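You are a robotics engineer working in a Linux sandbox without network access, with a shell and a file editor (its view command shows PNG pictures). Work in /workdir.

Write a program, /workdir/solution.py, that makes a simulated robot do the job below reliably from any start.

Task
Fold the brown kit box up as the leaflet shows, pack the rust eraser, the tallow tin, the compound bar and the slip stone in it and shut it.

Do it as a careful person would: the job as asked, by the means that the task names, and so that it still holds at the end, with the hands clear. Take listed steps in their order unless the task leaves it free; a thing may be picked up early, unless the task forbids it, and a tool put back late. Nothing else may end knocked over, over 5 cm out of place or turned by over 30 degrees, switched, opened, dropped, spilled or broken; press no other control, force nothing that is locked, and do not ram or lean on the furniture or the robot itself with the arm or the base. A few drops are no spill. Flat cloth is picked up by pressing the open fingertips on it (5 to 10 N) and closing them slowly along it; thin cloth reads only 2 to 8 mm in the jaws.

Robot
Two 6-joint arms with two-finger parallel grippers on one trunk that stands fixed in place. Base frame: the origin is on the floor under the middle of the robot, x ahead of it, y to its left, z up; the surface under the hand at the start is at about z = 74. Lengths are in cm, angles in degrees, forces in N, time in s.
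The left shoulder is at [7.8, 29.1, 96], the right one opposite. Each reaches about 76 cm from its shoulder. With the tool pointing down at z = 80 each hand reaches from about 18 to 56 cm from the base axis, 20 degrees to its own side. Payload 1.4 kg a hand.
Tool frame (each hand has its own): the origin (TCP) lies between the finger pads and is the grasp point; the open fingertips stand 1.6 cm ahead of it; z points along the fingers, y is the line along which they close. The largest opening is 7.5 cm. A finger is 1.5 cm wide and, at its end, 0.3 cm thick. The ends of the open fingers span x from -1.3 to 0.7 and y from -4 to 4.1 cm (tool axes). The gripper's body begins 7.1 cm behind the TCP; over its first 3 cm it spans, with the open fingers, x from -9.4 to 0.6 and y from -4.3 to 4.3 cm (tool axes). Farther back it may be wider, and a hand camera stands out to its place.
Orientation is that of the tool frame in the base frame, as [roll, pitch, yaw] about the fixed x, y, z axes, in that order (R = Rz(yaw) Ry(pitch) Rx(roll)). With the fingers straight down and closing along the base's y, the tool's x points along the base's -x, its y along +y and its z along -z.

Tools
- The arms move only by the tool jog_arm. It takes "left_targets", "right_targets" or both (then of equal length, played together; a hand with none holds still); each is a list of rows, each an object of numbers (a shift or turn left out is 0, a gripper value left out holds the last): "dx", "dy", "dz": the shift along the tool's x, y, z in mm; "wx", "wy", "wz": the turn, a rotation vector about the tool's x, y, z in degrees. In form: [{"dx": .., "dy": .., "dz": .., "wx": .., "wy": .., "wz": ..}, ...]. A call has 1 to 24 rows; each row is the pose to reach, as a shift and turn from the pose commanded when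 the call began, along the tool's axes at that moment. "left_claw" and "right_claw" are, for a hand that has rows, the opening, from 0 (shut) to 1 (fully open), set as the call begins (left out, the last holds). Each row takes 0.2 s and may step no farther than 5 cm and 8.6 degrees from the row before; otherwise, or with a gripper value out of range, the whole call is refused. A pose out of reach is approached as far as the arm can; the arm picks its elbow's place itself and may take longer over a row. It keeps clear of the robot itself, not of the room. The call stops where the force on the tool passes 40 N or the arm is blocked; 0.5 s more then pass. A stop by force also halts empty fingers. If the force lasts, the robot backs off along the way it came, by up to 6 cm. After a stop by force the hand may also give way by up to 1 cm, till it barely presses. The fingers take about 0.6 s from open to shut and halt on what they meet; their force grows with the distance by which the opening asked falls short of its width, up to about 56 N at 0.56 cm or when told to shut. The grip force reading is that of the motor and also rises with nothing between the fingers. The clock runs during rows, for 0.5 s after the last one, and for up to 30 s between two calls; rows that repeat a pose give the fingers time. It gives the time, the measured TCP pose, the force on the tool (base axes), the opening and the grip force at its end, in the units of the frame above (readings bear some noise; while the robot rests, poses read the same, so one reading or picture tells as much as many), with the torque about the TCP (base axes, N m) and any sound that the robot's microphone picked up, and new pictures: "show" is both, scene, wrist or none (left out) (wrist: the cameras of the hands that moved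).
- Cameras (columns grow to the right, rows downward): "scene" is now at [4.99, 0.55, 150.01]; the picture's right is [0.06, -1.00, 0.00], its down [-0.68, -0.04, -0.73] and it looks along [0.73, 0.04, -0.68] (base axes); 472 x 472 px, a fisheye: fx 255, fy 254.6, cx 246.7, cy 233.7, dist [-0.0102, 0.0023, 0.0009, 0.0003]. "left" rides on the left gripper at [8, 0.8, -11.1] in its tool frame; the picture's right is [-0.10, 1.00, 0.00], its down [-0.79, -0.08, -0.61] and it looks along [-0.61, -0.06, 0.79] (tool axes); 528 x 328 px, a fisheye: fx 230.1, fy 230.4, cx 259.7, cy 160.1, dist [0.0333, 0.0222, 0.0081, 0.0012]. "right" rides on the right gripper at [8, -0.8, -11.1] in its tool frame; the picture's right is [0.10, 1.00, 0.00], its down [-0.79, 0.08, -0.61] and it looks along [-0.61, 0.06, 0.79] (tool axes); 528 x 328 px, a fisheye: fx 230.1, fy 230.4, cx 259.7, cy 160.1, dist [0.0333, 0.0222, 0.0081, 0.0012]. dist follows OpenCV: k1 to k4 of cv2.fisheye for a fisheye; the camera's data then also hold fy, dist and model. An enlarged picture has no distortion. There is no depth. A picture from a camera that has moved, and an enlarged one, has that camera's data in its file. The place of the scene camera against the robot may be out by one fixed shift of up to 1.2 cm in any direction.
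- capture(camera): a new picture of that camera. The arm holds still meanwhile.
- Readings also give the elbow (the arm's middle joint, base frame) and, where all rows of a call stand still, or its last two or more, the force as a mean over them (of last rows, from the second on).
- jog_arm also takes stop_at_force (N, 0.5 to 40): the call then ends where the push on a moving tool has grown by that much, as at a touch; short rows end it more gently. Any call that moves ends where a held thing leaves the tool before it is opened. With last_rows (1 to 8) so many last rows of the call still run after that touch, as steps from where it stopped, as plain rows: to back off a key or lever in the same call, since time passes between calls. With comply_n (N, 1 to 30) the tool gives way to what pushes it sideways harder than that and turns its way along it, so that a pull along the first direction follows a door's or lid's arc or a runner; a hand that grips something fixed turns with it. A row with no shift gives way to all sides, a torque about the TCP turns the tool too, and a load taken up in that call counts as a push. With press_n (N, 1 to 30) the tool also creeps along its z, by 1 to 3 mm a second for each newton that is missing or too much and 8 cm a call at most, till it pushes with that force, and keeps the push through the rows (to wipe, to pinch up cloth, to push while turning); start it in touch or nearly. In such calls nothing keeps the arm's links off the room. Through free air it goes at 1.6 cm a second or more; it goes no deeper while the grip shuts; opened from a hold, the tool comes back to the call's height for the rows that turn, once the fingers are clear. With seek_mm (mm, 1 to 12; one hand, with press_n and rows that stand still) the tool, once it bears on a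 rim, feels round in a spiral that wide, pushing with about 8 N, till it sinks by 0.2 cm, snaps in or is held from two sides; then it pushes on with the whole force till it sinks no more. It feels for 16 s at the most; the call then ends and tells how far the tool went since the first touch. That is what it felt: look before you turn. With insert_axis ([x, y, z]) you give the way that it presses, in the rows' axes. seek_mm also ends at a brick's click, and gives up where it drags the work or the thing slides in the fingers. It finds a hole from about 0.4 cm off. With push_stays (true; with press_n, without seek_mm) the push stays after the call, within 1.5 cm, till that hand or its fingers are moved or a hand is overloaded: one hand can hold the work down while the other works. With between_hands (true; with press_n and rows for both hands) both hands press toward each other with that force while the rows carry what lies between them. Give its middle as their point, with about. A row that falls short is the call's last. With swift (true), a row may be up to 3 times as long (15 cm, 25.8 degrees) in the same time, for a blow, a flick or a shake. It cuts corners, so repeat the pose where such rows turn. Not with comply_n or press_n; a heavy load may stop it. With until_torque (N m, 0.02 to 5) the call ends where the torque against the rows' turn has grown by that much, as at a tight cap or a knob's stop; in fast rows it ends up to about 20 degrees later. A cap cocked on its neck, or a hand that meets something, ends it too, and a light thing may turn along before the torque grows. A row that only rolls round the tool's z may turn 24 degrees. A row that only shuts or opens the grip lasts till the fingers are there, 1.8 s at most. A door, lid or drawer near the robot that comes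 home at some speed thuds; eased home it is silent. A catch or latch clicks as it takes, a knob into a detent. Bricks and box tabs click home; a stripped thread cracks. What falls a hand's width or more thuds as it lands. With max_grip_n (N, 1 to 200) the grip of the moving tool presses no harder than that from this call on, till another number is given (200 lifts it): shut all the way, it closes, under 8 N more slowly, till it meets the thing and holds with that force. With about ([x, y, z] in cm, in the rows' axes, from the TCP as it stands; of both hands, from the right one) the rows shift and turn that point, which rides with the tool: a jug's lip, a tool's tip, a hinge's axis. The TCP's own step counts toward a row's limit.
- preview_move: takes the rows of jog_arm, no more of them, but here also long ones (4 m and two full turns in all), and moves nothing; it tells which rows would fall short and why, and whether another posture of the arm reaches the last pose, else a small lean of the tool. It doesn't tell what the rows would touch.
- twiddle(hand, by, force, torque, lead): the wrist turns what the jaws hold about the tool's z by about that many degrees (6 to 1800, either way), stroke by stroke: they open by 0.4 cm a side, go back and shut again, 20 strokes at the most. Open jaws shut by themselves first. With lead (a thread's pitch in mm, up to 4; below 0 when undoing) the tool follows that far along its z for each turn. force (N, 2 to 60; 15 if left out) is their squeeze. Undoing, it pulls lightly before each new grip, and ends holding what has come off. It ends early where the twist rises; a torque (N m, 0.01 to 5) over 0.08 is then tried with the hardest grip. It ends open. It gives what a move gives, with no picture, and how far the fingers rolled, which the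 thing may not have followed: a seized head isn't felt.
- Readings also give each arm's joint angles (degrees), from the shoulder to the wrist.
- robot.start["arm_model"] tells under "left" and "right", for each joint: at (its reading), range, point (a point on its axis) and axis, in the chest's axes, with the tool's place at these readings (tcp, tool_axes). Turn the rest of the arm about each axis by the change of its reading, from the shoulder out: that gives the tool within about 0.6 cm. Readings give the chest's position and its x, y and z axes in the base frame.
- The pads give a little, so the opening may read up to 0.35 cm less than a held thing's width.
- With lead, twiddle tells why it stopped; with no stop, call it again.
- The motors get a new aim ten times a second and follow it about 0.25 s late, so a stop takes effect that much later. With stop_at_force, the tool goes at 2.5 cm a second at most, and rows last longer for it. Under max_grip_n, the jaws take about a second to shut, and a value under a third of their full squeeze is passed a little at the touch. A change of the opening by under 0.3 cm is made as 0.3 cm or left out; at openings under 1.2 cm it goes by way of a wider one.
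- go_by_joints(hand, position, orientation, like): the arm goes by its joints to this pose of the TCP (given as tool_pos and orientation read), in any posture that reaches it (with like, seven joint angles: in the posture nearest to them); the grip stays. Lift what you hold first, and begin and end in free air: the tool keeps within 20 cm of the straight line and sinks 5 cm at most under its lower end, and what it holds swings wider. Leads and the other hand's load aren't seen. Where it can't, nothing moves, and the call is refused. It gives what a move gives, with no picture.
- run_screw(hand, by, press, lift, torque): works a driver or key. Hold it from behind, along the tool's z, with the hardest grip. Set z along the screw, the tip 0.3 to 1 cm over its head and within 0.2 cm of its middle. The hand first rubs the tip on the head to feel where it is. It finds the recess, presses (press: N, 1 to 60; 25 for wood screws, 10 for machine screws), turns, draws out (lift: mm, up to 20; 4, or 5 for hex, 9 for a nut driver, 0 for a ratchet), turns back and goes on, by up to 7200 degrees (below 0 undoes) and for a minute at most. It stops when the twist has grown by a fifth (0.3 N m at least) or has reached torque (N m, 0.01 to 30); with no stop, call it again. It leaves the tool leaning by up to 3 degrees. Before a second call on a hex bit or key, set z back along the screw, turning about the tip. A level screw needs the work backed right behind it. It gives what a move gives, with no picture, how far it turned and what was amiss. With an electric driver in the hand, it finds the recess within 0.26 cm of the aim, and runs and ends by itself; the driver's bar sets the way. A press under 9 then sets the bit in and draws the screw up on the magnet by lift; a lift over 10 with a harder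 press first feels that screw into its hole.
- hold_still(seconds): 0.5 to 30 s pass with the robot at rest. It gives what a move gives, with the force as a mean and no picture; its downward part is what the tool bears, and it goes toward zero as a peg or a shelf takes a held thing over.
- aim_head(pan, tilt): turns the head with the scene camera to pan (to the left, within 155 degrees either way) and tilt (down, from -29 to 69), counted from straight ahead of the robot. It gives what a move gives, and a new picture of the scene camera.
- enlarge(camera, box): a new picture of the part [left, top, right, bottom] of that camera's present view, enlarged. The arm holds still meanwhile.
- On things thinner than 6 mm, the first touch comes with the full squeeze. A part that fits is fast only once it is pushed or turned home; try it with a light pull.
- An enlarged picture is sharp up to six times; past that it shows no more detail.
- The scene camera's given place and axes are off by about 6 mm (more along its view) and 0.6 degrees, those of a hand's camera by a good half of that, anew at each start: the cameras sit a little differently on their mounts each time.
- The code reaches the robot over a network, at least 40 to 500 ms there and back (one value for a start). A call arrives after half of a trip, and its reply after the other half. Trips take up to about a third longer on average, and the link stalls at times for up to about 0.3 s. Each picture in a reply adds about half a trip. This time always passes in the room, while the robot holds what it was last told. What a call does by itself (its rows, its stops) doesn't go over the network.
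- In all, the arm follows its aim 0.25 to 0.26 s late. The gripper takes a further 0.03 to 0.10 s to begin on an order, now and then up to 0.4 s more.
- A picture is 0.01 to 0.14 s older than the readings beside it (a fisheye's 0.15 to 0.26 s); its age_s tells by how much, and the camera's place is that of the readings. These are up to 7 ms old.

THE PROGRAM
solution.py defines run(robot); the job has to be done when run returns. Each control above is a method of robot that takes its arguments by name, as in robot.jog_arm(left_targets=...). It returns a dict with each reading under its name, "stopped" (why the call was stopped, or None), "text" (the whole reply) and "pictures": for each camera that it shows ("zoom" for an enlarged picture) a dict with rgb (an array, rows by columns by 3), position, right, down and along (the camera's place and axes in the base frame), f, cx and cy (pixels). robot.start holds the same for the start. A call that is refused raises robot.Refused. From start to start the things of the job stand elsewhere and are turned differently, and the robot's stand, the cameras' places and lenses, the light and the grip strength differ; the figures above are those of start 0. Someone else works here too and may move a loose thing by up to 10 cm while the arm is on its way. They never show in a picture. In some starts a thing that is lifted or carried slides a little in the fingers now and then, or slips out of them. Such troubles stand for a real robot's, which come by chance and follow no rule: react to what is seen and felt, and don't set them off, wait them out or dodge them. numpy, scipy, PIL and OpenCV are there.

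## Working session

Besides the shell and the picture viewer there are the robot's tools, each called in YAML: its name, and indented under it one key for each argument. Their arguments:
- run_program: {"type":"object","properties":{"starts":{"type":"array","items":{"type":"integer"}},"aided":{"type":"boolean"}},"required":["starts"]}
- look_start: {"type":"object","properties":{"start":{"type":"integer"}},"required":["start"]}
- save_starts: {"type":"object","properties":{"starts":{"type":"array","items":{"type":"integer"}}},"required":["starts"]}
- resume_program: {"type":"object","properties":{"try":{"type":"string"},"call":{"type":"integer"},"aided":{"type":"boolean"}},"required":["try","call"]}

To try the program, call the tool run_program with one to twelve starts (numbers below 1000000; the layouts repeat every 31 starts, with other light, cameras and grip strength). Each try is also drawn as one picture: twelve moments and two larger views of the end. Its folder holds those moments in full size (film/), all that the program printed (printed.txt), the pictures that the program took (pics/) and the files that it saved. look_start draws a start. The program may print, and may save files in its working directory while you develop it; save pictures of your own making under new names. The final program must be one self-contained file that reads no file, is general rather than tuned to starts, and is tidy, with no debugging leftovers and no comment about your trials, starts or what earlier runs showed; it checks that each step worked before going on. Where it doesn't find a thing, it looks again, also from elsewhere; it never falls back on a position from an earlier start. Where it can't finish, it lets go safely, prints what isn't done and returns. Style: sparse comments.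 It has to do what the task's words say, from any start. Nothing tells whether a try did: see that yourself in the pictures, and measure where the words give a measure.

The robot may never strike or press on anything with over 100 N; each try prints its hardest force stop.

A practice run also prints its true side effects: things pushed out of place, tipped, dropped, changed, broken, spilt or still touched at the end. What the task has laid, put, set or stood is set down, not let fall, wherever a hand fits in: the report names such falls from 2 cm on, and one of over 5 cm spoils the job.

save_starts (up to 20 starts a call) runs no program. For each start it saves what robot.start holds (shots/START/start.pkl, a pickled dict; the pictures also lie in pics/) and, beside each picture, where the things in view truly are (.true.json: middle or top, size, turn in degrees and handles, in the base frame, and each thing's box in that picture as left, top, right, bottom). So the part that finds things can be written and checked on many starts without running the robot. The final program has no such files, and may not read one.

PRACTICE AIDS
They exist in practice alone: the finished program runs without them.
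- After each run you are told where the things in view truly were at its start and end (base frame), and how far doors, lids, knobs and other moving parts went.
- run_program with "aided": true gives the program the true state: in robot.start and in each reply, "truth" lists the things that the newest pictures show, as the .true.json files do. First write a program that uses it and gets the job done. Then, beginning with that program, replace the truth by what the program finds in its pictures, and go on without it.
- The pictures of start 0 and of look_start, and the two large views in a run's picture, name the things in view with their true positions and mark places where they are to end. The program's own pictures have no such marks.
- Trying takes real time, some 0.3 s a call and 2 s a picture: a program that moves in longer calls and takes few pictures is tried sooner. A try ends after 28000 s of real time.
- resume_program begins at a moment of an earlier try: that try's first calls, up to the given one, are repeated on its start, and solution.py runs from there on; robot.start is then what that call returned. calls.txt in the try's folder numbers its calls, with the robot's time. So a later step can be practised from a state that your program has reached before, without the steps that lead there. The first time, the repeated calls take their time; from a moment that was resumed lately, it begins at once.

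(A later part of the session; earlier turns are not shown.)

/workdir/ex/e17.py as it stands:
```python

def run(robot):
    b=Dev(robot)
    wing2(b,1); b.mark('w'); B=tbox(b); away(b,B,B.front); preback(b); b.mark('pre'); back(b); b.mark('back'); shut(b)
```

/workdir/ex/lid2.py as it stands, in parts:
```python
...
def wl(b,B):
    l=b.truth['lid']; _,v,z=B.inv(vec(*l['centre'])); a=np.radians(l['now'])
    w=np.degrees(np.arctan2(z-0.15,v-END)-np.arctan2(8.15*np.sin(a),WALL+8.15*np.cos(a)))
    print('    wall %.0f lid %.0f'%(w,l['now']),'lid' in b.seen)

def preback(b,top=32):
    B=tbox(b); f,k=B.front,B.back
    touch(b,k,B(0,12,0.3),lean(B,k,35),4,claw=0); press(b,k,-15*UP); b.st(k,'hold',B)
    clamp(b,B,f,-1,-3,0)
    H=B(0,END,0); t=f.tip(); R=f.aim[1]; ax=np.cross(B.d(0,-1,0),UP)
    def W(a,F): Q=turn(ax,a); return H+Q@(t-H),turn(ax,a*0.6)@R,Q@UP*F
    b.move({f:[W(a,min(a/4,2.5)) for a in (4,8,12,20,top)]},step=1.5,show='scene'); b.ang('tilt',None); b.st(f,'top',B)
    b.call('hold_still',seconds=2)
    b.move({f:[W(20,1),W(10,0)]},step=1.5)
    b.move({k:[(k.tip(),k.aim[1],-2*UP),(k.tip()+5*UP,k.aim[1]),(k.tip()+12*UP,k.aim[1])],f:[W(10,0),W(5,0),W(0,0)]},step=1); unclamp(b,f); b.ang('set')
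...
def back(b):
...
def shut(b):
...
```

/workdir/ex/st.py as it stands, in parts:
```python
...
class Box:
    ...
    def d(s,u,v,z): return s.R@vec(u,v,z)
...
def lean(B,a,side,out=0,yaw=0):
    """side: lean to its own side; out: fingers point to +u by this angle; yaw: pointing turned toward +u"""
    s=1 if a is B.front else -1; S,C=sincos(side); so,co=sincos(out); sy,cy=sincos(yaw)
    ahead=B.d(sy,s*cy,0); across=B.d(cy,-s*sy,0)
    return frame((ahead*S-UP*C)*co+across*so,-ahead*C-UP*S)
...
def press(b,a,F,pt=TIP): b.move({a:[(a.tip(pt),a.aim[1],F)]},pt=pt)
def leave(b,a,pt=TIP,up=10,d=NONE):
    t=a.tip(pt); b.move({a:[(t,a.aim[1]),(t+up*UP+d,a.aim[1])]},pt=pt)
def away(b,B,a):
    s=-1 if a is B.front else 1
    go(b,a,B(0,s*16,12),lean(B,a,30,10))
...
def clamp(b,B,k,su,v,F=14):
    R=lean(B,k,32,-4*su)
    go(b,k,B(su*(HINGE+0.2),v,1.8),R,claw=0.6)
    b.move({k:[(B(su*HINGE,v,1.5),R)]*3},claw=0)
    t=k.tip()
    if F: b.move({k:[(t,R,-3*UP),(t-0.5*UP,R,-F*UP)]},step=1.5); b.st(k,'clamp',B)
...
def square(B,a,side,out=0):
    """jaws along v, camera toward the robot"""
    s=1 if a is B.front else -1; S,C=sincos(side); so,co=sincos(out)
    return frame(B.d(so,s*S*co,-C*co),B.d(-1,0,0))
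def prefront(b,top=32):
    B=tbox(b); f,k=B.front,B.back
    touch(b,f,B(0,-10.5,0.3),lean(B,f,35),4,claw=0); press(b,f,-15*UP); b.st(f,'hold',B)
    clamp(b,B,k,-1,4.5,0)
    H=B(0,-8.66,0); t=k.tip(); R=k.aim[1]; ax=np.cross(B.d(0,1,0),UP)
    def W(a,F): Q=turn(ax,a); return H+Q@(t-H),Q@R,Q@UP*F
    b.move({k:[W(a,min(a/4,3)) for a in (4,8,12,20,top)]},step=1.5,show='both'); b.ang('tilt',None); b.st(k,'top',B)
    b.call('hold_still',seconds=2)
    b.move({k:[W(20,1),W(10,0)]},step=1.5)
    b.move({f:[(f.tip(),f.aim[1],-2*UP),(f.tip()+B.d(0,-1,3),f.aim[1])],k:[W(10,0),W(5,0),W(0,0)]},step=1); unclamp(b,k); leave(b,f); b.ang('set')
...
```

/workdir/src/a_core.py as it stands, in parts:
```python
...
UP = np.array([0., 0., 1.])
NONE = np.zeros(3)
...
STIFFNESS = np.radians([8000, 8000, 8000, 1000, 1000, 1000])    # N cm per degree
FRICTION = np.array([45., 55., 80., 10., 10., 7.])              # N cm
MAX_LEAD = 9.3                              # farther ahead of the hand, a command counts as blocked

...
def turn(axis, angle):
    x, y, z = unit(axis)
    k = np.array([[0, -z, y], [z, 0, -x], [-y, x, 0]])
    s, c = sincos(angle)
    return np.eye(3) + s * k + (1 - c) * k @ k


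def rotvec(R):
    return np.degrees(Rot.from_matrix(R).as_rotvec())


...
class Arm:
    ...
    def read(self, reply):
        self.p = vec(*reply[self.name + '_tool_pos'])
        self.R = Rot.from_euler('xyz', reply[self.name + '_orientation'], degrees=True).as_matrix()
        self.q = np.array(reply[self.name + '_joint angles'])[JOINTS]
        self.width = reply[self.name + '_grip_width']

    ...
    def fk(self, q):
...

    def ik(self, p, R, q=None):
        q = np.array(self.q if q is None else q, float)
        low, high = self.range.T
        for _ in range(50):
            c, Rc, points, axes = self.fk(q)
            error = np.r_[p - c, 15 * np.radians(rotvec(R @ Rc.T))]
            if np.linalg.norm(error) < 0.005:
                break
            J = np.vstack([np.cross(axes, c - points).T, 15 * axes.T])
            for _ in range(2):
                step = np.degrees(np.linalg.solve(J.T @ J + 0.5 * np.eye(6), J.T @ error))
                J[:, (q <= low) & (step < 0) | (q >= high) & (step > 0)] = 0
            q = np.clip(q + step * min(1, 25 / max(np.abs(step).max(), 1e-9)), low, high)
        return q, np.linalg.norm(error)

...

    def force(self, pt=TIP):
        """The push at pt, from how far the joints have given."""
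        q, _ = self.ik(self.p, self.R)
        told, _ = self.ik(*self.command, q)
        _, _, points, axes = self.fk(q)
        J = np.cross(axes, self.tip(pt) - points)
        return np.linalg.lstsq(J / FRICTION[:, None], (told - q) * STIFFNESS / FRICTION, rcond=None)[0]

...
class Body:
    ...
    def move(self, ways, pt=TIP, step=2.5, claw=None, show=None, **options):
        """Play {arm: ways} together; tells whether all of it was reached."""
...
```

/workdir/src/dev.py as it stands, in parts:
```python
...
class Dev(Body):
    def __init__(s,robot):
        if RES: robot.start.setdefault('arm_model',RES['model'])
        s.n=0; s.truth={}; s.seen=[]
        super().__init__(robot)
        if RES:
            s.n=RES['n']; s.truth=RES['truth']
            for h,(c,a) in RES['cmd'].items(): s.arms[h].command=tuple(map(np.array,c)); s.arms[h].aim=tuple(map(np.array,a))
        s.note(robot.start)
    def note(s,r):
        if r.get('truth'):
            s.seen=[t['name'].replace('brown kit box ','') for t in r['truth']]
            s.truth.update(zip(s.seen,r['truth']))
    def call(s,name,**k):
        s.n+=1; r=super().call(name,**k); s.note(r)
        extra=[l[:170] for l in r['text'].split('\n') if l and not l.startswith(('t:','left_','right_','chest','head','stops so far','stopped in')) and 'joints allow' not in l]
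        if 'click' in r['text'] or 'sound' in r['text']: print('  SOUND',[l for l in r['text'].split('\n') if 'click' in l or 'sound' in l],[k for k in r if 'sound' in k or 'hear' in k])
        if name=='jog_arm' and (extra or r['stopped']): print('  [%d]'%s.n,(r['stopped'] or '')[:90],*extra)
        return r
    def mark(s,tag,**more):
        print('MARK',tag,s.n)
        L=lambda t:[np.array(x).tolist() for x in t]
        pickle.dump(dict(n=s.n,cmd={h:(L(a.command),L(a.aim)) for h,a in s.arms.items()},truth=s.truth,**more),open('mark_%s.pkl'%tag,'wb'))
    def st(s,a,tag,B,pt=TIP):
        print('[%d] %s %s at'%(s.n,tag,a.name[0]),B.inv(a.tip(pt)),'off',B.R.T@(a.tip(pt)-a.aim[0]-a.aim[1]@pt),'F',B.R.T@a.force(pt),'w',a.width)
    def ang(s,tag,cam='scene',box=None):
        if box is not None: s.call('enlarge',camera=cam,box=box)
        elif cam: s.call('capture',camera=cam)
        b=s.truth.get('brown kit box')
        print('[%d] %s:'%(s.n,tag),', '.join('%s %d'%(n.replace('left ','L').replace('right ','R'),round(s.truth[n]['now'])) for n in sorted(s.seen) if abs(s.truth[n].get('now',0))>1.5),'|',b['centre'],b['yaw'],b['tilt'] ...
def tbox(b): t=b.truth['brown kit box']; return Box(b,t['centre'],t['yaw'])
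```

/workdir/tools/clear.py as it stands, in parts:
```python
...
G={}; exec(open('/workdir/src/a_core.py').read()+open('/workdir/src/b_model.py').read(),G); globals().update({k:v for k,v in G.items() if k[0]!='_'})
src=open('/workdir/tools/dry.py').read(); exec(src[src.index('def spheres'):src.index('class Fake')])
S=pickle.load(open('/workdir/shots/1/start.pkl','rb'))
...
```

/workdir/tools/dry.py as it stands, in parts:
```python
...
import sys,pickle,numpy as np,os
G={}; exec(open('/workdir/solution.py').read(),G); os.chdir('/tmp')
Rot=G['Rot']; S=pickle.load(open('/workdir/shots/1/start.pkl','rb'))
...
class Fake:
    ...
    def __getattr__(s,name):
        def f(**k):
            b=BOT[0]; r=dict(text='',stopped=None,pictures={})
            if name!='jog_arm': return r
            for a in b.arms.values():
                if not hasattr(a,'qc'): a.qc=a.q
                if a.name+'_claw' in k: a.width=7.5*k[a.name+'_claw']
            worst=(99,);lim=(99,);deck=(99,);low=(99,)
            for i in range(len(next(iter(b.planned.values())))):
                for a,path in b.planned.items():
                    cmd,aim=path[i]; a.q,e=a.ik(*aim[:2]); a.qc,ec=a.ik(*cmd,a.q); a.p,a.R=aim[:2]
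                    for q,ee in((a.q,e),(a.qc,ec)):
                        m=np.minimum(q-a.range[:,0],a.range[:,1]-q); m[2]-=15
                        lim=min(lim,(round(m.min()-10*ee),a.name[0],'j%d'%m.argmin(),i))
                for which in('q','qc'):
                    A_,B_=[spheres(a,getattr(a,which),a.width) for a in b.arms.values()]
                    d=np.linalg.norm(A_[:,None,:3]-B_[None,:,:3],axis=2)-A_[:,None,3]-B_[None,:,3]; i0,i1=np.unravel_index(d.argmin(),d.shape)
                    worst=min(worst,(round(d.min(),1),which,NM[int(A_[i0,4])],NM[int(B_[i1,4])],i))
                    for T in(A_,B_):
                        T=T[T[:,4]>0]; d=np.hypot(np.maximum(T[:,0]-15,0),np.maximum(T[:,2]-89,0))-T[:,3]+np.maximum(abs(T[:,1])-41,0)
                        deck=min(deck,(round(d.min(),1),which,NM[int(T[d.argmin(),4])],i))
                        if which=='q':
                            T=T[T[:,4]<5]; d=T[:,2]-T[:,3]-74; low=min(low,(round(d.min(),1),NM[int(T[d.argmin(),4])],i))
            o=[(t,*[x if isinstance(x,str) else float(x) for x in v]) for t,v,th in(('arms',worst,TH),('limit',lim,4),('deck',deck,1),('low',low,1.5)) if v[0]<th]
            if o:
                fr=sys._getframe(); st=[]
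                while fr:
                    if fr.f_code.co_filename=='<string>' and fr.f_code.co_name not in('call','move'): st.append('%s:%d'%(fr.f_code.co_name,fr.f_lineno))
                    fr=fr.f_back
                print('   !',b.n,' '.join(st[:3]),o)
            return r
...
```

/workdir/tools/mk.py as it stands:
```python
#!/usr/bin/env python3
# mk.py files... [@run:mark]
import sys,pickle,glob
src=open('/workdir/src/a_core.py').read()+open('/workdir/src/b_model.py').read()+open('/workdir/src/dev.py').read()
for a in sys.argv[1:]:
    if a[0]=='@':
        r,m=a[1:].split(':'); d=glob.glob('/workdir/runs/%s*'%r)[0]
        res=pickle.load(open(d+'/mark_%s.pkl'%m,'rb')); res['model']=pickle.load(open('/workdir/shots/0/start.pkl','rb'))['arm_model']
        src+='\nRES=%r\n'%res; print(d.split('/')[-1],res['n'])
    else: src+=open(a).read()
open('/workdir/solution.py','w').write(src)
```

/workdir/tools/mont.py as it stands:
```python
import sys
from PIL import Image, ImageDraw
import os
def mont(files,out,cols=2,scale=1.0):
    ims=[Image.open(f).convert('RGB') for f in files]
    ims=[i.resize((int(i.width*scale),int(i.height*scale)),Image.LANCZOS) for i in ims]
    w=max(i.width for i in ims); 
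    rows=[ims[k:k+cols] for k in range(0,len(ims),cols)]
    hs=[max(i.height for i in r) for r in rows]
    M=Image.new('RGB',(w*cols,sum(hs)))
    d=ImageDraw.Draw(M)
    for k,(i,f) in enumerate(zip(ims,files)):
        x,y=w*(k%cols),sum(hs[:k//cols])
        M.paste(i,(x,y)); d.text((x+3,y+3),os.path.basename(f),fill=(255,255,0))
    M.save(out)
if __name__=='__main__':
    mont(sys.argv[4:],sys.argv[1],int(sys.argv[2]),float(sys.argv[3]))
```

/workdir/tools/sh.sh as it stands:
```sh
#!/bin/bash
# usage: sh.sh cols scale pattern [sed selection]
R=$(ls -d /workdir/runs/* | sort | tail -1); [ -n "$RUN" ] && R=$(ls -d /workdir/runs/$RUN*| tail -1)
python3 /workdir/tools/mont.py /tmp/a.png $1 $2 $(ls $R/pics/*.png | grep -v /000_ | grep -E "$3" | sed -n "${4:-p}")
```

resume_program:
  try: "036_start1"
  call: 265
  aided: true

```text
start 1: the program ran to its end; ended at 831 s after 46 calls; force stops 0; side effects: none; picture: runs/040_start1/film.png
truly, at the start (base frame, cm): brown kit box middle [43.0, -5.8, 74.1], turned 5.0 degrees; rust eraser middle [28.8, 29.8, 75.0], turned -16.0 degrees; brown kit box inside top [43.0, -5.7, 74.3], turned 5.0 degrees; tallow tin middle [32.6, -39.8, 75.0], turned 162.0 degrees; compound bar middle [45.7, 39.8, 75.0], turned -84.0 degrees; slip stone middle [56.1, -33.9, 74.9], turned 162.0 degrees; brown kit box left front ear middle [31.7, -18.2, 74.1], turned to -0.0 degrees (shut 90.0, open 0.0); brown kit box left side middle [30.7, -7.0, 74.1], turned to 0.0 degrees (shut 90.0, open 0.0); brown kit box left back ear middle [29.6, 4.2, 74.1], turned to 0.0 degrees (shut 90.0, open 0.0); brown kit box left lid wing middle [29.6, 15.7, 74.1], turned to 0.0 degrees (shut 90.0, open 0.0); brown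 kit box front wall middle [44.1, -17.2, 74.1], turned to -0.0 degrees (shut 90.0, open 0.0); brown kit box wall top middle [44.4, -20.3, 74.1], turned to -0.0 degrees (shut 90.0, open 0.0); brown kit box inner wall middle [44.7, -23.3, 74.1], turned to -0.0 degrees (shut 90.0, open 0.0); brown kit box back wall middle [41.9, 5.5, 74.1], turned to -0.0 degrees (shut 90.0, open 0.0); brown kit box lid middle [40.9, 16.4, 74.1], turned to 0.0 degrees (shut 90.0, open 0.0); brown kit box lid flap middle [39.9, 26.8, 74.1], turned to 0.0 degrees (shut 90.0, open 0.0)
truly, at the end (base frame, cm): brown kit box middle [38.4, -13.6, 74.1], turned -14.0 degrees; rust eraser middle [28.2, 30.0, 75.0], turned -20.0 degrees; brown kit box inside top [38.5, -13.5, 74.3], turned -14.0 degrees; tallow tin middle [32.6, -39.8, 75.0], turned 162.0 degrees; compound bar middle [45.7, 39.8, 75.0], turned -84.0 degrees; slip stone middle [56.1, -33.9, 74.9], turned 162.0 degrees; brown kit box wall top middle [36.4, -21.7, 79.7], turned to 84.8 degrees (shut 90.0, open 0.0); brown kit box front wall middle [36.3, -22.1, 76.9], turned to 89.5 degrees (shut 90.0, open 0.0); brown kit box inner wall middle [36.5, -21.4, 77.0], turned to 94.4 degrees (shut 90.0, open 0.0); brown kit box left front ear middle [29.8, -20.1, 77.0], turned to 89.6 degrees (shut 90.0, open 0.0); brown kit box left side middle [29.0, -11.3, 76.9], turned to 88.9 degrees (shut 90.0, open 0.0); brown kit box right side middle [47.8, -16.0, 76.9], turned to 88.9 degrees (shut 90.0, open 0.0); brown kit box left back ear middle [33.9, -4.1, 77.0], turned to 93.3 degrees (shut 90.0, open 0.0); brown kit box right back ear middle [46.9, -7.6, 77.0], turned to 97.7 degrees (shut 90.0, open 0.0); brown kit box back wall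 middle [41.2, -2.6, 74.2], turned to 0.2 degrees (shut 90.0, open 0.0); brown kit box lid middle [43.9, 8.0, 74.2], turned to -0.3 degrees (shut 90.0, open 0.0)
truly, parts that move: brown kit box left front ear turns from 90 (shut) to 0 (open) degrees: -0 at the start, -0 to 89.6 on the way, 89.6 at the end; brown kit box left side turns from 90 (shut) to 0 (open) degrees: 0 at the start, 0 to 89.3 on the way, 88.9 at the end; brown kit box left back ear turns from 90 (shut) to 0 (open) degrees: 0 at the start, 0 to 93.4 on the way, 93.3 at the end; brown kit box left lid wing turns from 90 (shut) to 0 (open) degrees: 0 at the start, 0 to 103.2 on the way, 103.1 at the end; brown kit box front wall turns from 90 (shut) to 0 (open) degrees: -0 at the start, -0 to 89.5 on the way, 89.5 at the end; brown kit box wall top turns from 90 (shut) to 0 (open) degrees: -0 at the start, -0 to 85 on the way, 84.8 at the end; brown kit box inner wall turns from 90 (shut) to 0 (open) degrees: -0 at the start, -0 to 94.4 on the way, 94.4 at the end; brown kit box back wall turns from 90 (shut) to 0 (open) degrees: -0 at the start, -0.4 to 12.5 on the way, 0.2 at the end
f reach, approached as far as the arm can: row 6 (row 6: joint 4 at its end (1 is at the shoulder); short by 0.8 cm and 1.0 degrees)
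[296] 35: front wall 90, inner wall 94, Lback ear 93, Lside 89, lid flap 103, Rback ear 98, Rside 89, wall top 85 | [38.3, -13.6, 74.1] -14.0 0
[296] 35 l at [-0.4 32.9  6.4] off [-0. -0.  0.] F [-0. -0. -0.] w 0.0
    wall 0 lid -0 True
[297] 90: front wall 90, inner wall 94, Lback ear 93, Lside 89, Rback ear 98, Rlid wing 103, Rside 89, wall top 85 | [38.3, -13.7, 74.1] -14.0 0
[297] 90 l at [ 0.1  7.7 19.1] off [ 0.1 -0.1 -0.1] F [-0.8 -0.3 -0.8] w 0.0
    wall 0 lid -0 True
[298] 90: front wall 90, inner wall 94, Lback ear 93, Llid wing 103, Lside 89, Rback ear 98, Rside 89, wall top 85 | [38.3, -13.7, 74.1] -14.0 0
[298] 90 l at [-0.1  2.2 17.4] off [-0.1 -0.  -0.2] F [-0.  -1.4 -1.1] w 0.0
    wall 0 lid -0 True
[300] rest: front wall 90, inner wall 94, Lback ear 93, Lside 89, lid flap 103, Rback ear 98, Rlid wing 103, Rside 89, wall top 85 | [38.3, -13.7, 74.1] -14.0 0
    wall 0 lid -0 True
[302] free: front wall 90, inner wall 94, Lback ear 93, Llid wing 103, Lside 89, lid flap 103, Rlid wing 103, Rside 89, wall top 85 | [38.4, -13.6, 74.2] -14.0 0
    wall -0 lid 0 True
MARK back 302
[304] stop r at [-0.1 -9.4  3.5] off [-0.1 -0.4 -0.5] F [-0.   0.4  1.2] w 0.0
[305] 40: front wall 90, inner wall 94, Lback ear 93, Llid wing 103, Lside 89, Rback ear 98, Rside 89, wall top 85 | [38.4, -13.6, 74.2] -14.0 0
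[305] 40 l at [ 0.1  1.  15.4] off [ 0.1  0.  -0.1] F [-0.8 -0.5 -1.5] w 0.0
    wall -0 lid 0 True
MARK in 305
[306] 70: front wall 90, inner wall 94, Lback ear 93, Lfront ear 90, Lside 89, Rback ear 98, Rside 89, wall top 85 | [38.4, -13.6, 74.2] -14.0 0
[306] 70 l at [ 0.1 -2.4  9.7] off [ 0.1  0.  -0.4] F [-0.7 -0.3 -1.3] w 0.0
    wall -0 lid 0 True
[307] 90: front wall 90, inner wall 94, Lback ear 93, Lfront ear 90, Lside 89, Rback ear 98, Rside 89, wall top 85 | [38.4, -13.6, 74.2] -14.0 0
[307] 90 l at [-0.1 -2.7  4.7] off [-0.1  0.6 -1.3] F [-0.2 -0.8 -1.8] w 0.0
    wall -0 lid 0 True
MARK down 307
[309] 14N: front wall 90, inner wall 94, Lback ear 93, Lfront ear 90, Lside 89, Rback ear 98, Rside 89, wall top 85 | [38.4, -13.6, 74.1] -14.0 0
[309] 14 l at [-1.3 -0.9  0.6] off [-1.2  1.8 -4.1] F [-0.1 -0.7 -6.4] w 0.0
    wall 0 lid -0 True
[311] free: front wall 90, inner wall 94, Lback ear 93, Lfront ear 90, Lside 89, Rback ear 98, Rside 89, wall top 85 | [38.4, -13.6, 74.1] -14.0 0
    wall 0 lid -0 True
```

```bash
cd /workdir; head -24 runs/040_start1/printed.txt | cut -c1-330; sed -n '283,300p' runs/040_start1/calls.txt | cut -c1-250
```

```text
[269] hold r at [-2.9 15.9  0.2] off [ 0.2 -0.3 -0.3] F [  2.8   0.5 -15.3] w 0.0
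   swing a 96 r 2.7 M 16 [-1.7  0.8  1.1]
   swing a 146 r 3.6 M 16 [-2.7  1.1 -0.2]
   swing a 169 r 3.6 M 16 [-0.6  0.6 -3.3]
[274] flat: inner wall 94, Lback ear 93, Llid wing 103, Lside 89, lid flap 103, Rback ear 101, Rlid wing 172, Rside 89 | [38.5, -13.2, 74.2] -12.0 0
[278] wing: Lback ear 93, Llid wing 103, Lside 89, lid flap 103, Rback ear 98, Rlid wing 103, Rside 89, wall top 85 | [38.5, -13.2, 74.1] -12.0 0
MARK w 278
[282] hold l at [-0.6 11.7  0.7] off [-0.2  0.  -0.2] F [  0.1   0.2 -14.2] w 0.0
[285] tilt: back wall 12, front wall 90, inner wall 94, Lback ear 93, Llid wing 103, Lside 89, lid 9, Rback ear 98, Rlid wing 103, wall top 85 | [38.4, -12.5, 78.2] -13.0 21
[285] top r at [-10.1  -1.6   6.7] off [-0.3 -0.9 -0.8] F [-1.3  2.   8. ] w 0.22
[291] set: front wall 90, inner wall 94, Lback ear 93, Llid wing 103, Lside 89, Rback ear 98, Rlid wing 103, wall top 85 | [38.4, -13.5, 74.2] -15.0 0
MARK pre 291
  [292]  left hand out of reach, approached as far as the arm can: row 12 (row 12: joint 4 at its end (1 is at the shoulder); short by 0.8 cm and 3.0 degrees)
[295] hold r at [ 0.  -1.8  0. ] off [-0.1 -0.5 -0.5] F [ -0.2   2.3 -12.9] w 0.0
  [296]  left hand out of reach, approached as far as the arm can: row 6 (row 6: joint 4 at its end (1 is at the shoulder); short by 0.8 cm and 1.0 degrees)
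[296] 35: front wall 90, inner wall 94, Lback ear 93, Lside 89, lid flap 103, Rback ear 98, Rside 89, wall top 85 | [38.3, -13.6, 74.1] -14.0 0
[296] 35 l at [-0.4 32.9  6.4] off [-0. -0.  0.] F [-0. -0. -0.] w 0.0
    wall 0 lid -0 True
[297] 90: front wall 90, inner wall 94, Lback ear 93, Lside 89, Rback ear 98, Rlid wing 103, Rside 89, wall top 85 | [38.3, -13.7, 74.1] -14.0 0
[297] 90 l at [ 0.1  7.7 19.1] off [ 0.1 -0.1 -0.1] F [-0.8 -0.3 -0.8] w 0.0
    wall 0 lid -0 True
[298] 90: front wall 90, inner wall 94, Lback ear 93, Llid wing 103, Lside 89, Rback ear 98, Rside 89, wall top 85 | [38.3, -13.7, 74.1] -14.0 0
[298] 90 l at [-0.1  2.2 17.4] off [-0.1 -0.  -0.2] F [-0.  -1.4 -1.1] w 0.0
    wall 0 lid -0 True
283 747.0 s jog_arm
284 748.5 s jog_arm
285 750.7 s jog_arm
286 753.7 s hold_still
287 755.4 s jog_arm
288 760.4 s jog_arm
289 761.5 s jog_arm
290 764.5 s jog_arm
291 764.9 s capture
292 768.3 s jog_arm
293 772.4 s jog_arm
294 775.0 s jog_arm
295 776.5 s jog_arm
296 778.6 s jog_arm
297 784.1 s jog_arm
298 786.1 s jog_arm
299 807.0 s hold_still
300 809.9 s jog_arm
```

```bash
cd /workdir; python3 - <<'E'
s=open('src/a_core.py').read()
a=s.index('    def ik(self'); z=s.index('    def force(self')
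s=s[:a]+'''    def ik(self, p, R, q=None, pt=NONE, spare=0):
        """Joints that bring pt to its place in the pose (p, R), and how many cm and degrees they fall short."""
        q = np.array(self.q if q is None else q, float)
        low, high = self.range[:, 0] + spare, self.range[:, 1] - spare
        for weight in (15, 2):
            for _ in range(40):
                c, Rc, points, axes = self.fk(q)
                tip = c + Rc @ pt
                error = np.r_[p + R @ pt - tip, weight * np.radians(rotvec(R @ Rc.T))]
                J = np.vstack([np.cross(axes, tip - points).T, weight * axes.T])
                for _ in range(2):
                    step = np.degrees(np.linalg.solve(J.T @ J + 0.03 * weight * np.eye(6), J.T @ error))
                    J[:, (q <= low) & (step < 0) | (q >= high) & (step > 0)] = 0
                q = np.clip(q + step * min(1, 25 / max(np.abs(step).max(), 1e-9)), low, high)
                if np.abs(step).max() < 0.02:
                    break
            if np.linalg.norm(error) < 0.05:
                break
        return q, np.linalg.norm(error[:3]), np.degrees(np.linalg.norm(error[3:]) / weight)

    def loaded(self, p, R, force, pt, q):
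        """The pose to command so that the soft joints rest at (p, R) while pt pushes with force."""
        q = self.ik(p, R, q, pt, SPARE)[0]
        p0, R0, points, axes = self.fk(q)
        give = np.cross(axes, p0 + R0 @ pt - points) @ force / STIFFNESS
        lead = np.linalg.norm(self.fk(q + give)[0] - p0)
        told = np.clip(q + give * min(1, MAX_LEAD / max(lead, 1e-9)), self.range[:, 0] + 1, self.range[:, 1] - 1)
        return self.fk(told)[:2], q

'''+s[z:]
s=s.replace("q, _ = self.ik(self.p, self.R)","q = self.ik(self.p, self.R)[0]").replace("told, _ = self.ik(*self.command, q)","told = self.ik(*self.command, q)[0]")
s=s.replace("MAX_LEAD = 9.3 ","SPARE = 4                                   # kept from the joints' ends\nMAX_LEAD = 9.3 ")
open('src/a_core.py','w').write(s)
s=open('tools/dry.py').read()
s=s.replace("a.q,e=a.ik(*aim[:2]); a.qc,ec=a.ik(*cmd,a.q)","a.q,e,e2=a.ik(*aim[:2],None,G['TIP'],4); e+=e2/10; a.qc,ec,_=a.ik(*cmd,a.q)")
open('tools/dry.py','w').write(s)
s=open('ex/lid2.py').read()
s=s.replace("B(0,12,0.3),lean(B,k,35),4,claw=0); press(b,k,-15*UP)","B(0,10.8,0.3),lean(B,k,35),4,claw=0); press(b,k,-20*UP)").replace("clamp(b,B,f,-1,-3,0)","clamp(b,B,f,-1,-4,0)").replace("min(a/4,2.5)","min(a/3,4)")
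open('ex/lid2.py','w').write(s)
open('ex/e17.py','w').write('''
def run(robot):
    b=Dev(robot)
    B=tbox(b); away(b,B,B.front); preback(b); b.mark('pre'); back(b); b.mark('back'); shut(b)
''')
E
grep -n "ik(" tools/*.py | cut -c1-150; python3 tools/mk.py ex/st.py ex/lid2.py ex/e17.py @040:w; time python3 tools/dry.py 38.5 -13.2 -14 | grep -v -E 'swing|wall' | tail -40
```

```text
tools/clear.py:19:    q,e=a.ik(p,R,q); m=np.minimum(q-a.range[:,0],a.range[:,1]-q); m[2]-=15
tools/dry.py:29:                    cmd,aim=path[i]; a.q,e,e2=a.ik(*aim[:2],None,G['TIP'],4); e+=e2/10; a.qc,ec,_=a.ik(*cmd,a.q); a.p,a.R=aim[:2]
tools/dry.py:54:    for a in s.arms.values(): a.p,a.R=a.aim[:2]; a.q=a.ik(a.p,a.R)[0]
tools/kin.py:21:    def ik(s,p,R,q0=None,it=60):
tools/kin.py:39:    print(K['left'].ik(np.array([22,42,100.]),rpy([180,0,180])))
tools/kin.py:40:    print(K['left'].ik(np.array([8,52,104.]),rpy([180,0,-120])))
tools/kin.py:41:    print(K['left'].ik(np.array([10,58,100.]),rpy([180,0,-100])))
tools/kin.py:43:        print(x,[K['left'].ik(np.array([x,y,75.6]),rpy([180,0,180]))[1].round(1) for y in range(-25,40,5)])
tools/kin.py:44:    print(K['left'].ik(np.array([35,0,75.6]),rpy([180,0,180])))
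tools/lib.py:33:    def ik(s,p,R,q0=None,it=60):
tools/lib.py:69:        K=s.K[h]; p,R=s.pose(h); q,_=K.ik(p,R,s.q(h)); qc,_=K.ik(*s.cmd[h],q); _,_,P,X=K.fk(q,True)
tools/lib.py:73:        K=s.K[h]; q,e=K.ik(tip-R@pt,R,s.q(h)); _,_,P,X=K.fk(q,True)
tools/off.py:7:    p=tip-R@pt; q,e=a.ik(p,R); (pc,Rc),_=a.loaded(p,R,F,pt,q); qc,_=a.ik(pc,Rc,q)
040_start1 278
MARK pre 290
   ! 291 go:294 back:457 run:476 [('limit', 1.0, 'l', 'j3', 12.0)]
   ! 295 back:459 run:476 [('limit', 2.0, 'l', 'j3', 4.0)]
MARK back 300
MARK in 303
MARK down 305
   ! 307 leave:301 shut:472 run:476 [('limit', -6.0, 'l', 'j2', 8.0)]
real	0m1.526s
user	0m1.595s
sys	0m0.059s
```

resume_program:
  try: "040_start1"
  call: 278
  aided: true

```text
start 1: the program ran to its end; ended at 833 s after 33 calls; force stops 0; side effects: none; picture: runs/041_start1/film.png
truly, at the start (base frame, cm): brown kit box middle [43.0, -5.8, 74.1], turned 5.0 degrees; rust eraser middle [28.8, 29.8, 75.0], turned -16.0 degrees; brown kit box inside top [43.0, -5.7, 74.3], turned 5.0 degrees; tallow tin middle [32.6, -39.8, 75.0], turned 162.0 degrees; compound bar middle [45.7, 39.8, 75.0], turned -84.0 degrees; slip stone middle [56.1, -33.9, 74.9], turned 162.0 degrees; brown kit box left front ear middle [31.7, -18.2, 74.1], turned to -0.0 degrees (shut 90.0, open 0.0); brown kit box left side middle [30.7, -7.0, 74.1], turned to 0.0 degrees (shut 90.0, open 0.0); brown kit box left back ear middle [29.6, 4.2, 74.1], turned to 0.0 degrees (shut 90.0, open 0.0); brown kit box left lid wing middle [29.6, 15.7, 74.1], turned to 0.0 degrees (shut 90.0, open 0.0); brown kit box front wall middle [44.1, -17.2, 74.1], turned to -0.0 degrees (shut 90.0, open 0.0); brown kit box wall top middle [44.4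, -20.3, 74.1], turned to -0.0 degrees (shut 90.0, open 0.0); brown kit box inner wall middle [44.7, -23.3, 74.1], turned to -0.0 degrees (shut 90.0, open 0.0); brown kit box back wall middle [41.9, 5.5, 74.1], turned to -0.0 degrees (shut 90.0, open 0.0); brown kit box lid middle [40.9, 16.4, 74.1], turned to 0.0 degrees (shut 90.0, open 0.0); brown kit box lid flap middle [39.9, 26.8, 74.1], turned to 0.0 degrees (shut 90.0, open 0.0)
truly, at the end (base frame, cm): brown kit box middle [38.5, -13.3, 74.1], turned -14.0 degrees; rust eraser middle [28.2, 30.0, 75.0], turned -20.0 degrees; brown kit box inside top [38.5, -13.1, 74.3], turned -14.0 degrees; tallow tin middle [32.6, -39.8, 75.0], turned 162.0 degrees; compound bar middle [45.7, 39.8, 75.0], turned -84.0 degrees; slip stone middle [56.1, -33.9, 74.9], turned 162.0 degrees; brown kit box wall top middle [36.4, -21.4, 79.7], turned to 84.8 degrees (shut 90.0, open 0.0); brown kit box front wall middle [36.4, -21.7, 76.9], turned to 89.5 degrees (shut 90.0, open 0.0); brown kit box inner wall middle [36.5, -21.0, 77.0], turned to 94.4 degrees (shut 90.0, open 0.0); brown kit box left front ear middle [29.9, -19.7, 76.9], turned to 89.6 degrees (shut 90.0, open 0.0); brown kit box left side middle [29.1, -10.9, 76.9], turned to 89.1 degrees (shut 90.0, open 0.0); brown kit box right side middle [47.9, -15.7, 76.9], turned to 88.9 degrees (shut 90.0, open 0.0); brown kit box left back ear middle [33.9, -3.7, 76.9], turned to 93.3 degrees (shut 90.0, open 0.0); brown kit box right back ear middle [47.0, -7.3, 77.0], turned to 97.6 degrees (shut 90.0, open 0.0); brown kit box back wall middle [41.3, -2.2, 74.3], turned to 4.1 degrees (shut 90.0, open 0.0); brown kit box left lid wing middle [35.6, 10.7, 77.1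], turned to 103.1 degrees (shut 90.0, open 0.0)
truly, parts that move: brown kit box left front ear turns from 90 (shut) to 0 (open) degrees: -0 at the start, -0 to 89.6 on the way, 89.6 at the end; brown kit box left side turns from 90 (shut) to 0 (open) degrees: 0 at the start, 0 to 89.3 on the way, 89.1 at the end; brown kit box left back ear turns from 90 (shut) to 0 (open) degrees: 0 at the start, 0 to 93.4 on the way, 93.3 at the end; brown kit box left lid wing turns from 90 (shut) to 0 (open) degrees: 0 at the start, 0 to 103.2 on the way, 103.1 at the end; brown kit box front wall turns from 90 (shut) to 0 (open) degrees: -0 at the start, -0 to 89.7 on the way, 89.5 at the end; brown kit box wall top turns from 90 (shut) to 0 (open) degrees: -0 at the start, -0 to 85 on the way, 84.8 at the end; brown kit box inner wall turns from 90 (shut) to 0 (open) degrees: -0 at the start, -0 to 94.4 on the way, 94.4 at the end; brown kit box back wall turns from 90 (shut) to 0 (open) degrees: -0 at the start, -0.1 to 20.3 on the way, 4.1 at the end
] w 0.0
[296] 35: front wall 90, inner wall 94, Lback ear 93, Llid wing 103, Lside 89, lid flap 103, Rback ear 98, Rside 89, wall top 85 | [38.5, -13.1, 74.1] -14.0 0
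[296] 35 l at [-0.2 23.2 12.1] off [-0.2 -0.6  0.5] F [-0.5  0.9  0.4] w 0.0
    wall 4 lid -1 True
[297] 90: back wall 4, front wall 90, inner wall 94, Lback ear 93, Llid wing 103, Lside 89, Rback ear 98, Rside 89, wall top 85 | [38.5, -13.1, 74.1] -14.0 0
[297] 90 l at [-0.2  7.3 19.1] off [-0.2 -0.6 -0. ] F [-0.8  1.5 -0.8] w 0.0
    wall 4 lid -1 True
[298] 90: back wall 4, front wall 90, inner wall 94, Lback ear 93, Llid wing 103, Lside 89, Rback ear 98, Rside 89, wall top 85 | [38.5, -13.1, 74.1] -14.0 0
[298] 90 l at [-0.4  1.7 17.6] off [-0.4 -0.5  0. ] F [ 0.3  0.3 -0.8] w 0.0
    wall 4 lid -1 True
[300] rest: front wall 90, inner wall 94, Lback ear 93, Llid wing 103, Lside 89, lid flap 103, Rback ear 98, Rside 89, wall top 85 | [38.6, -13.2, 74.1] -14.0 0
    wall 4 lid -1 True
[302] free: front wall 90, inner wall 94, Lback ear 93, Llid wing 103, Lside 89, lid flap 103, Rlid wing 103, Rside 89, wall top 85 | [38.5, -13.3, 74.1] -14.0 0
    wall 4 lid -1 True
MARK back 302
[304] stop r at [-0.1 -9.4  3.6] off [-0.1 -0.4 -0.4] F [0.1 0.8 0.9] w 0.0
[305] 40: back wall 4, front wall 90, inner wall 94, Lback ear 93, Llid wing 103, Lside 89, Rback ear 98, Rside 89, wall top 85 | [38.5, -13.3, 74.1] -14.0 0
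[305] 40 l at [-0.4  0.4 15.5] off [-0.4 -0.5 -0. ] F [ 0.2  0.7 -0.6] w 0.0
    wall 4 lid -1 True
MARK in 305
[306] 70: back wall 4, front wall 90, inner wall 94, Lback ear 93, Lfront ear 90, Lside 89, Rback ear 98, Rside 89, wall top 85 | [38.5, -13.3, 74.1] -14.0 0
[306] 70 l at [-0.5 -2.8  9.8] off [-0.5 -0.3 -0.3] F [ 0.1  0.3 -1. ] w 0.0
    wall 4 lid -1 True
[307] 90: back wall 4, front wall 90, inner wall 94, Lback ear 93, Lfront ear 90, Lside 89, Rback ear 98, Rside 89, wall top 85 | [38.5, -13.3, 74.1] -14.0 0
[307] 90 l at [-0.9 -3.1  4.6] off [-0.9  0.2 -1.4] F [ 0.9 -0.2 -0.9] w 0.0
    wall 4 lid -1 True
MARK down 307
[309] 14N: back wall 4, front wall 90, inner wall 94, Lback ear 93, Lfront ear 90, Lside 89, Rback ear 98, Rside 89, wall top 85 | [38.5, -13.3, 74.1] -14.0 0
[309] 14 l at [-2.5 -1.6  0.7] off [-1.6  1.5 -3.9] F [ 0.  -0.2 -6.4] w 0.0
    wall 4 lid -1 True
[311] free: back wall 4, front wall 90, inner wall 94, Lback ear 93, Lfront ear 90, Llid wing 103, Lside 89, Rback ear 98, Rside 89, wall top 85 | [38.5, -13.3, 74.1] -14.0 0
    wall 4 lid -1 False
```

```bash
cd /workdir; head -14 runs/041_start1/printed.txt | cut -c1-230
```

```text
[282] hold l at [-0.8 10.6  0.6] off [-0.4  0.1 -0.3] F [  0.    0.2 -17.4] w 0.0
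[285] tilt: back wall 20, front wall 90, inner wall 94, Lback ear 93, Llid wing 103, Lside 89, lid 3, Rback ear 98, Rlid wing 103, wall top 85 | [38.6, -12.5, 77.9] -12.0 23
[285] top r at [-9.9 -1.4  6.9] off [-0.2 -0.6 -1. ] F [-1.8  2.3 11.7] w 0.22
[291] set: back wall 2, front wall 90, inner wall 94, Lback ear 93, Llid wing 103, Lside 89, Rback ear 98, Rlid wing 103, wall top 85 | [38.4, -13.1, 74.1] -15.0 0
MARK pre 291
[295] hold r at [ 0.3 -1.8  0. ] off [ 0.1 -0.3 -0.3] F [ -0.3   2.1 -13.9] w 0.0
[296] 35: front wall 90, inner wall 94, Lback ear 93, Llid wing 103, Lside 89, lid flap 103, Rback ear 98, Rside 89, wall top 85 | [38.5, -13.1, 74.1] -14.0 0
[296] 35 l at [-0.2 23.2 12.1] off [-0.2 -0.6  0.5] F [-0.5  0.9  0.4] w 0.0
    wall 4 lid -1 True
[297] 90: back wall 4, front wall 90, inner wall 94, Lback ear 93, Llid wing 103, Lside 89, Rback ear 98, Rside 89, wall top 85 | [38.5, -13.1, 74.1] -14.0 0
[297] 90 l at [-0.2  7.3 19.1] off [-0.2 -0.6 -0. ] F [-0.8  1.5 -0.8] w 0.0
    wall 4 lid -1 True
[298] 90: back wall 4, front wall 90, inner wall 94, Lback ear 93, Llid wing 103, Lside 89, Rback ear 98, Rside 89, wall top 85 | [38.5, -13.1, 74.1] -14.0 0
[298] 90 l at [-0.4  1.7 17.6] off [-0.4 -0.5  0. ] F [ 0.3  0.3 -0.8] w 0.0
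```

```bash
cd /workdir; python3 - <<'E'
s=open('src/dev.py').read()
s=s.replace("RES={}\n","RES={}\nimport builtins,os\ndef print(*a):\n    if os.environ.get('DRY'): return builtins.print(*a)\n    with open('log.txt','a') as f: builtins.print(*a,file=f)\nSHOWN={}\n",1)
a=s.index("        print('[%d] %s:'"); z=s.index("def tbox")
s=s[:a]+'''        now={n:s.truth[n]['now'] for n in sorted(s.seen) if 'now' in s.truth[n] and abs(s.truth[n]['now']-SHOWN.get(n,0))>1.2}; SHOWN.update(now)
        print('[%d] %s:'%(s.n,tag),', '.join('%s %d'%(n.replace('left ','L').replace('right ','R'),round(v)) for n,v in now.items()),'|',*b['centre'][:2],int(b['yaw']),'tilt %d'%b['tilt'] if b['tilt'] else '')
'''+s[z:]
s=s.replace("        s.note(robot.start)\n","        s.note(robot.start); SHOWN.update({n:t['now'] for n,t in s.truth.items() if 'now' in t})\n")
s=s.replace("""print('  SOUND',[l for l in r['text'].split('\\n') if 'click' in l or 'sound' in l],[k for k in r if 'sound' in k or 'hear' in k])""","print('  SOUND',s.n,r.get('heard'))").replace("if 'click' in r['text'] or 'sound' in r['text']:","if r.get('heard'):")
open('src/dev.py','w').write(s)
s=open('tools/dry.py').read().replace("G={}; exec","os.environ['DRY']='1'; G={}; exec"); open('tools/dry.py','w').write(s)
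s=open('ex/lid2.py').read().replace("turn(ax,a*0.6)@R","Q@R").replace("min(a/3,4)","min(a/4,3)").replace("def preback(b,top=32)","def preback(b,top=36)").replace("clamp(b,B,f,-1,-4,0)","clamp(b,B,f,-1,-5,0)").replace("B(0,10.8,0.3)","B(1.5,10.8,0.3)")
open('ex/lid2.py','w').write(s)
open('tools/log.sh','w').write('''#!/bin/bash
R=$(ls -d /workdir/runs/* | sort | tail -1); [ -n "$RUN" ] && R=$(ls -d /workdir/runs/$RUN*| tail -1)
cat $R/log.txt | sed -E 's/ +/ /g; s/\\[ /[/g; s/ \\]/]/g' | cut -c1-200 | sed -n "${1:-p}"
''')
E
chmod +x tools/log.sh; python3 tools/mk.py ex/st.py ex/lid2.py ex/e17.py @040:w; python3 tools/dry.py 38.5 -13.2 -14 | grep -v -E 'swing|wall' | tail -40
```

```text
040_start1 278
   ! 283 go:300 clamp:348 preback:451 [('limit', 3.0, 'r', 'j2', 6.0)]
   ! 284 clamp:349 preback:451 run:482 [('limit', 3.0, 'r', 'j2', 0.0)]
   ! 288 preback:457 run:482 [('limit', 3.0, 'r', 'j2', 4.0)]
   ! 289 unclamp:353 preback:457 run:482 [('limit', 3.0, 'r', 'j2', 0.0)]
   ! 290 unclamp:354 preback:457 run:482 [('limit', 3.0, 'r', 'j2', 0.0)]
MARK pre 290
   ! 291 go:300 back:463 run:482 [('limit', 1.0, 'l', 'j3', 12.0)]
   ! 295 back:465 run:482 [('limit', 2.0, 'l', 'j3', 4.0)]
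MARK back 300
MARK in 303
MARK down 305
   ! 307 leave:307 shut:478 run:482 [('limit', -6.0, 'l', 'j2', 8.0)]
```

resume_program:
  try: "040_start1"
  call: 278
  aided: true

```text
start 1: the program ran to its end; ended at 834 s after 33 calls; force stops 0; side effects: care box front is still touched; picture: runs/042_start1/film.png
truly, at the start (base frame, cm): brown kit box middle [43.0, -5.8, 74.1], turned 5.0 degrees; rust eraser middle [28.8, 29.8, 75.0], turned -16.0 degrees; brown kit box inside top [43.0, -5.7, 74.3], turned 5.0 degrees; tallow tin middle [32.6, -39.8, 75.0], turned 162.0 degrees; compound bar middle [45.7, 39.8, 75.0], turned -84.0 degrees; slip stone middle [56.1, -33.9, 74.9], turned 162.0 degrees; brown kit box left front ear middle [31.7, -18.2, 74.1], turned to -0.0 degrees (shut 90.0, open 0.0); brown kit box left side middle [30.7, -7.0, 74.1], turned to 0.0 degrees (shut 90.0, open 0.0); brown kit box left back ear middle [29.6, 4.2, 74.1], turned to 0.0 degrees (shut 90.0, open 0.0); brown kit box left lid wing middle [29.6, 15.7, 74.1], turned to 0.0 degrees (shut 90.0, open 0.0); brown kit box front wall middle [44.1, -17.2, 74.1], turned to -0.0 degrees (shut 90.0, open 0.0); brown kit box wall top middle [44.4, -20.3, 74.1], turned to -0.0 degrees (shut 90.0, open 0.0); brown kit box inner wall middle [44.7, -23.3, 74.1], turned to -0.0 degrees (shut 90.0, open 0.0); brown kit box back wall middle [41.9, 5.5, 74.1], turned to -0.0 degrees (shut 90.0, open 0.0); brown kit box lid middle [40.9, 16.4, 74.1], turned to 0.0 degrees (shut 90.0, open 0.0); brown kit box lid flap middle [39.9, 26.8, 74.1], turned to 0.0 degrees (shut 90.0, open 0.0)
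truly, at the end (base frame, cm): brown kit box middle [38.7, -14.4, 74.1], turned -14.0 degrees; rust eraser middle [28.2, 30.0, 75.0], turned -20.0 degrees; brown kit box inside top [38.7, -14.2, 74.3], turned -14.0 degrees; tallow tin middle [32.6, -39.8, 75.0], turned 162.0 degrees; compound bar middle [45.7, 39.8, 75.0], turned -84.0 degrees; slip stone middle [56.1, -33.9, 74.9], turned 162.0 degrees; brown kit box wall top middle [36.7, -22.5, 79.7], turned to 85.3 degrees (shut 90.0, open 0.0); brown kit box front wall middle [36.6, -22.8, 76.9], turned to 89.5 degrees (shut 90.0, open 0.0); brown kit box inner wall middle [36.8, -22.1, 77.0], turned to 93.9 degrees (shut 90.0, open 0.0); brown kit box left front ear middle [30.2, -20.9, 76.9], turned to 89.6 degrees (shut 90.0, open 0.0); brown kit box lid flap middle [40.3, -7.6, 93.3], turned to 103.0 degrees (shut 90.0, open 0.0); brown kit box right side middle [48.1, -16.6, 76.9], turned to 89.9 degrees (shut 90.0, open 0.0); brown kit box left side middle [29.3, -12.1, 76.9], turned to 89.7 degrees (shut 90.0, open 0.0); brown kit box lid middle [41.2, -4.0, 86.3], turned to 52.1 degrees (shut 90.0, open 0.0); brown kit box left lid wing middle [32.2, -4.0, 86.3], turned to 103.0 degrees (shut 90.0, open 0.0); brown kit box right lid wing middle [49.1, -8.1, 86.3], turned to 103.0 degrees (shut 90.0, open 0.0)
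truly, parts that move: brown kit box left front ear turns from 90 (shut) to 0 (open) degrees: -0 at the start, -0 to 89.6 on the way, 89.6 at the end; brown kit box left side turns from 90 (shut) to 0 (open) degrees: 0 at the start, 0 to 89.7 on the way, 89.7 at the end; brown kit box left back ear turns from 90 (shut) to 0 (open) degrees: 0 at the start, 0 to 93.4 on the way, 93.3 at the end; brown kit box left lid wing turns from 90 (shut) to 0 (open) degrees: 0 at the start, 0 to 103.2 on the way, 103 at the end; brown kit box front wall turns from 90 (shut) to 0 (open) degrees: -0 at the start, -0 to 89.5 on the way, 89.5 at the end; brown kit box wall top turns from 90 (shut) to 0 (open) degrees: -0 at the start, -0 to 85.4 on the way, 85.3 at the end; brown kit box inner wall turns from 90 (shut) to 0 (open) degrees: -0 at the start, -0 to 94.3 on the way, 93.9 at the end; brown kit box back wall turns from 90 (shut) to 0 (open) degrees: -0 at the start, -0 to 90.6 on the way, 90.5 at the end
```

```bash
cd /workdir; tools/log.sh
```

```text
[282] hold l at [0.8 10.5 0.7] off [-0.3 0.1 -0.3] F [-0.1 0.2 -17.1] w 0.0
[285] tilt: back wall 36 | 38.9 -11.6 -12 tilt 36
[285] top r at [-9.8 0. 9.2] off [-0.3 0.4 0.1] F [0.6 0.9 1.2] w 0.22
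[291] set: back wall 3 | 38.7 -13.7 -15 
MARK pre 291
[295] hold r at [0.2 -1.9 0.] off [-0. -0.5 -0.5] F [-0.2 2.6 -13.3] w 0.0
[296] 35: lid 9 | 38.7 -14.0 -13 
[296] 35 l at [-0.2 23.5 11.6] off [-0.2 -0.3 -0.] F [0.2 0. 0.9] w 0.0
 wall 32 lid 9 True
[297] 90: back wall 86, lid 10 | 38.7 -14.0 -13 
[297] 90 l at [-0.2 7.5 19.1] off [-0.2 -0.4 -0.1] F [0.3 -0.1 -0.3] w 0.0
 wall 87 lid 10 True
[298] 90: back wall 91, lid 28 | 38.7 -14.0 -13 
[298] 90 l at [-0.1 2. 17.8] off [-0.1 -0.2 0.3] F [-0.2 -0.8 -1.6] w 0.0
 wall 92 lid 28 True
[300] rest: lid 12 | 38.8 -14.0 -13 
 wall 44 lid 12 True
[302] free: | 38.9 -14.2 -13 
 wall 44 lid 12 True
MARK back 302
[304] stop r at [-0.2 -9.4 3.5] off [-0.2 -0.4 -0.5] F [0.3 0.4 1.3] w 0.0
[305] 40: lid 38 | 38.9 -14.4 -13 
[305] 40 l at [-0.3 0.6 15.9] off [-0.3 -0.4 0.4] F [0.5 -0.4 -1.7] w 0.0
 wall 92 lid 38 True
MARK in 305
[306] 70: lid 70 | 38.9 -14.4 -13 
[306] 70 l at [-0.4 -3.1 10.5] off [-0.4 -0.6 0.3] F [0.1 0.3 -2.1] w 0.0
 wall 92 lid 70 True
[307] 90: lid 91 | 38.9 -14.4 -13 
[307] 90 l at [-0.5 -3.7 6.] off [-0.5 -0.4 -0.1] F [0.4 0.1 -3.5] w 0.0
 wall 91 lid 91 True
MARK down 307
[309] 14N: lid 92, lid flap 105 | 38.9 -14.3 -13 
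[309] 14 l at [-0.6 -3.6 5.5] off [-0.1 0.1 -0.5] F [-0.2 -1.5 -13.1] w 0.0
 wall 91 lid 92 True
[311] free: lid 52, lid flap 103 | 38.7 -14.4 -14 
 wall 50 lid 52 True
```

```bash
cd /workdir; ls runs/004_start0/pics | grep png | tr '\n' ' '; ls pics runs/042_start1/pics | grep png | tr '\n' ' '
```

```text
000_left.png 000_right.png 000_scene.png 003_scene.png 004_zoom.png 005_zoom.png 006_zoom.png 007_zoom.png 008_zoom.png 009_zoom.png 010_scene.png 011_zoom.png 333_scene.png 340_scene.png 346_scene.png 351_scene.png 352_scene.png 353_scene.png 355_scene.png 357_scene.png 360_scene.png 361_left.png 361_scene.png 362_left.png 362_scene.png 364_scene.png 366_scene.png 
```

```bash
cd /workdir; python3 tools/mont.py /tmp/a.png 4 0.7 runs/004_start0/pics/00[4-7]_zoom.png; python3 -c "
from PIL import Image; print(Image.open('/tmp/a.png').size)"
```

```text
(1320, 330)
```

View /workdir/runs/004_start0/pics/004_zoom.png

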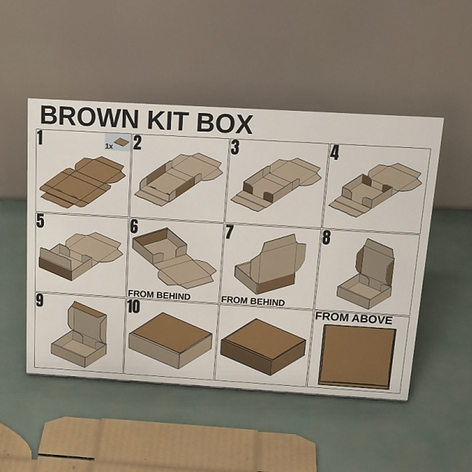

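```bash
cd /workdir; cat > ex/e18.py <<'E'
def run(robot):
    b=Dev(robot); B=tbox(b); f,k=B.front,B.back; R=square(B,k,25)
    b.move({k:[(B(0,-6.5,6),R,B.d(0,-1,-2))]},step=1); b.st(k,'at',B)
    for F in (12,20,28,34):
        b.move({k:[(k.tip(),R,-F*UP)]*3},show='scene'); b.ang('%d N'%F,None); b.st(k,'p',B)
    b.call('enlarge',camera='scene',box=[250,250,400,400])
    b.move({k:[(k.tip(),R,-3*UP)]}); b.call('hold_still',seconds=30); b.call('hold_still',seconds=30); b.call('hold_still',seconds=30)
    leave(b,k,up=14,d=B.d(0,14,0)); b.ang('free'); wl(b,B)
E
python3 tools/mk.py ex/st.py ex/lid2.py ex/e18.py @042:down
```

```text
042_start1 307
```

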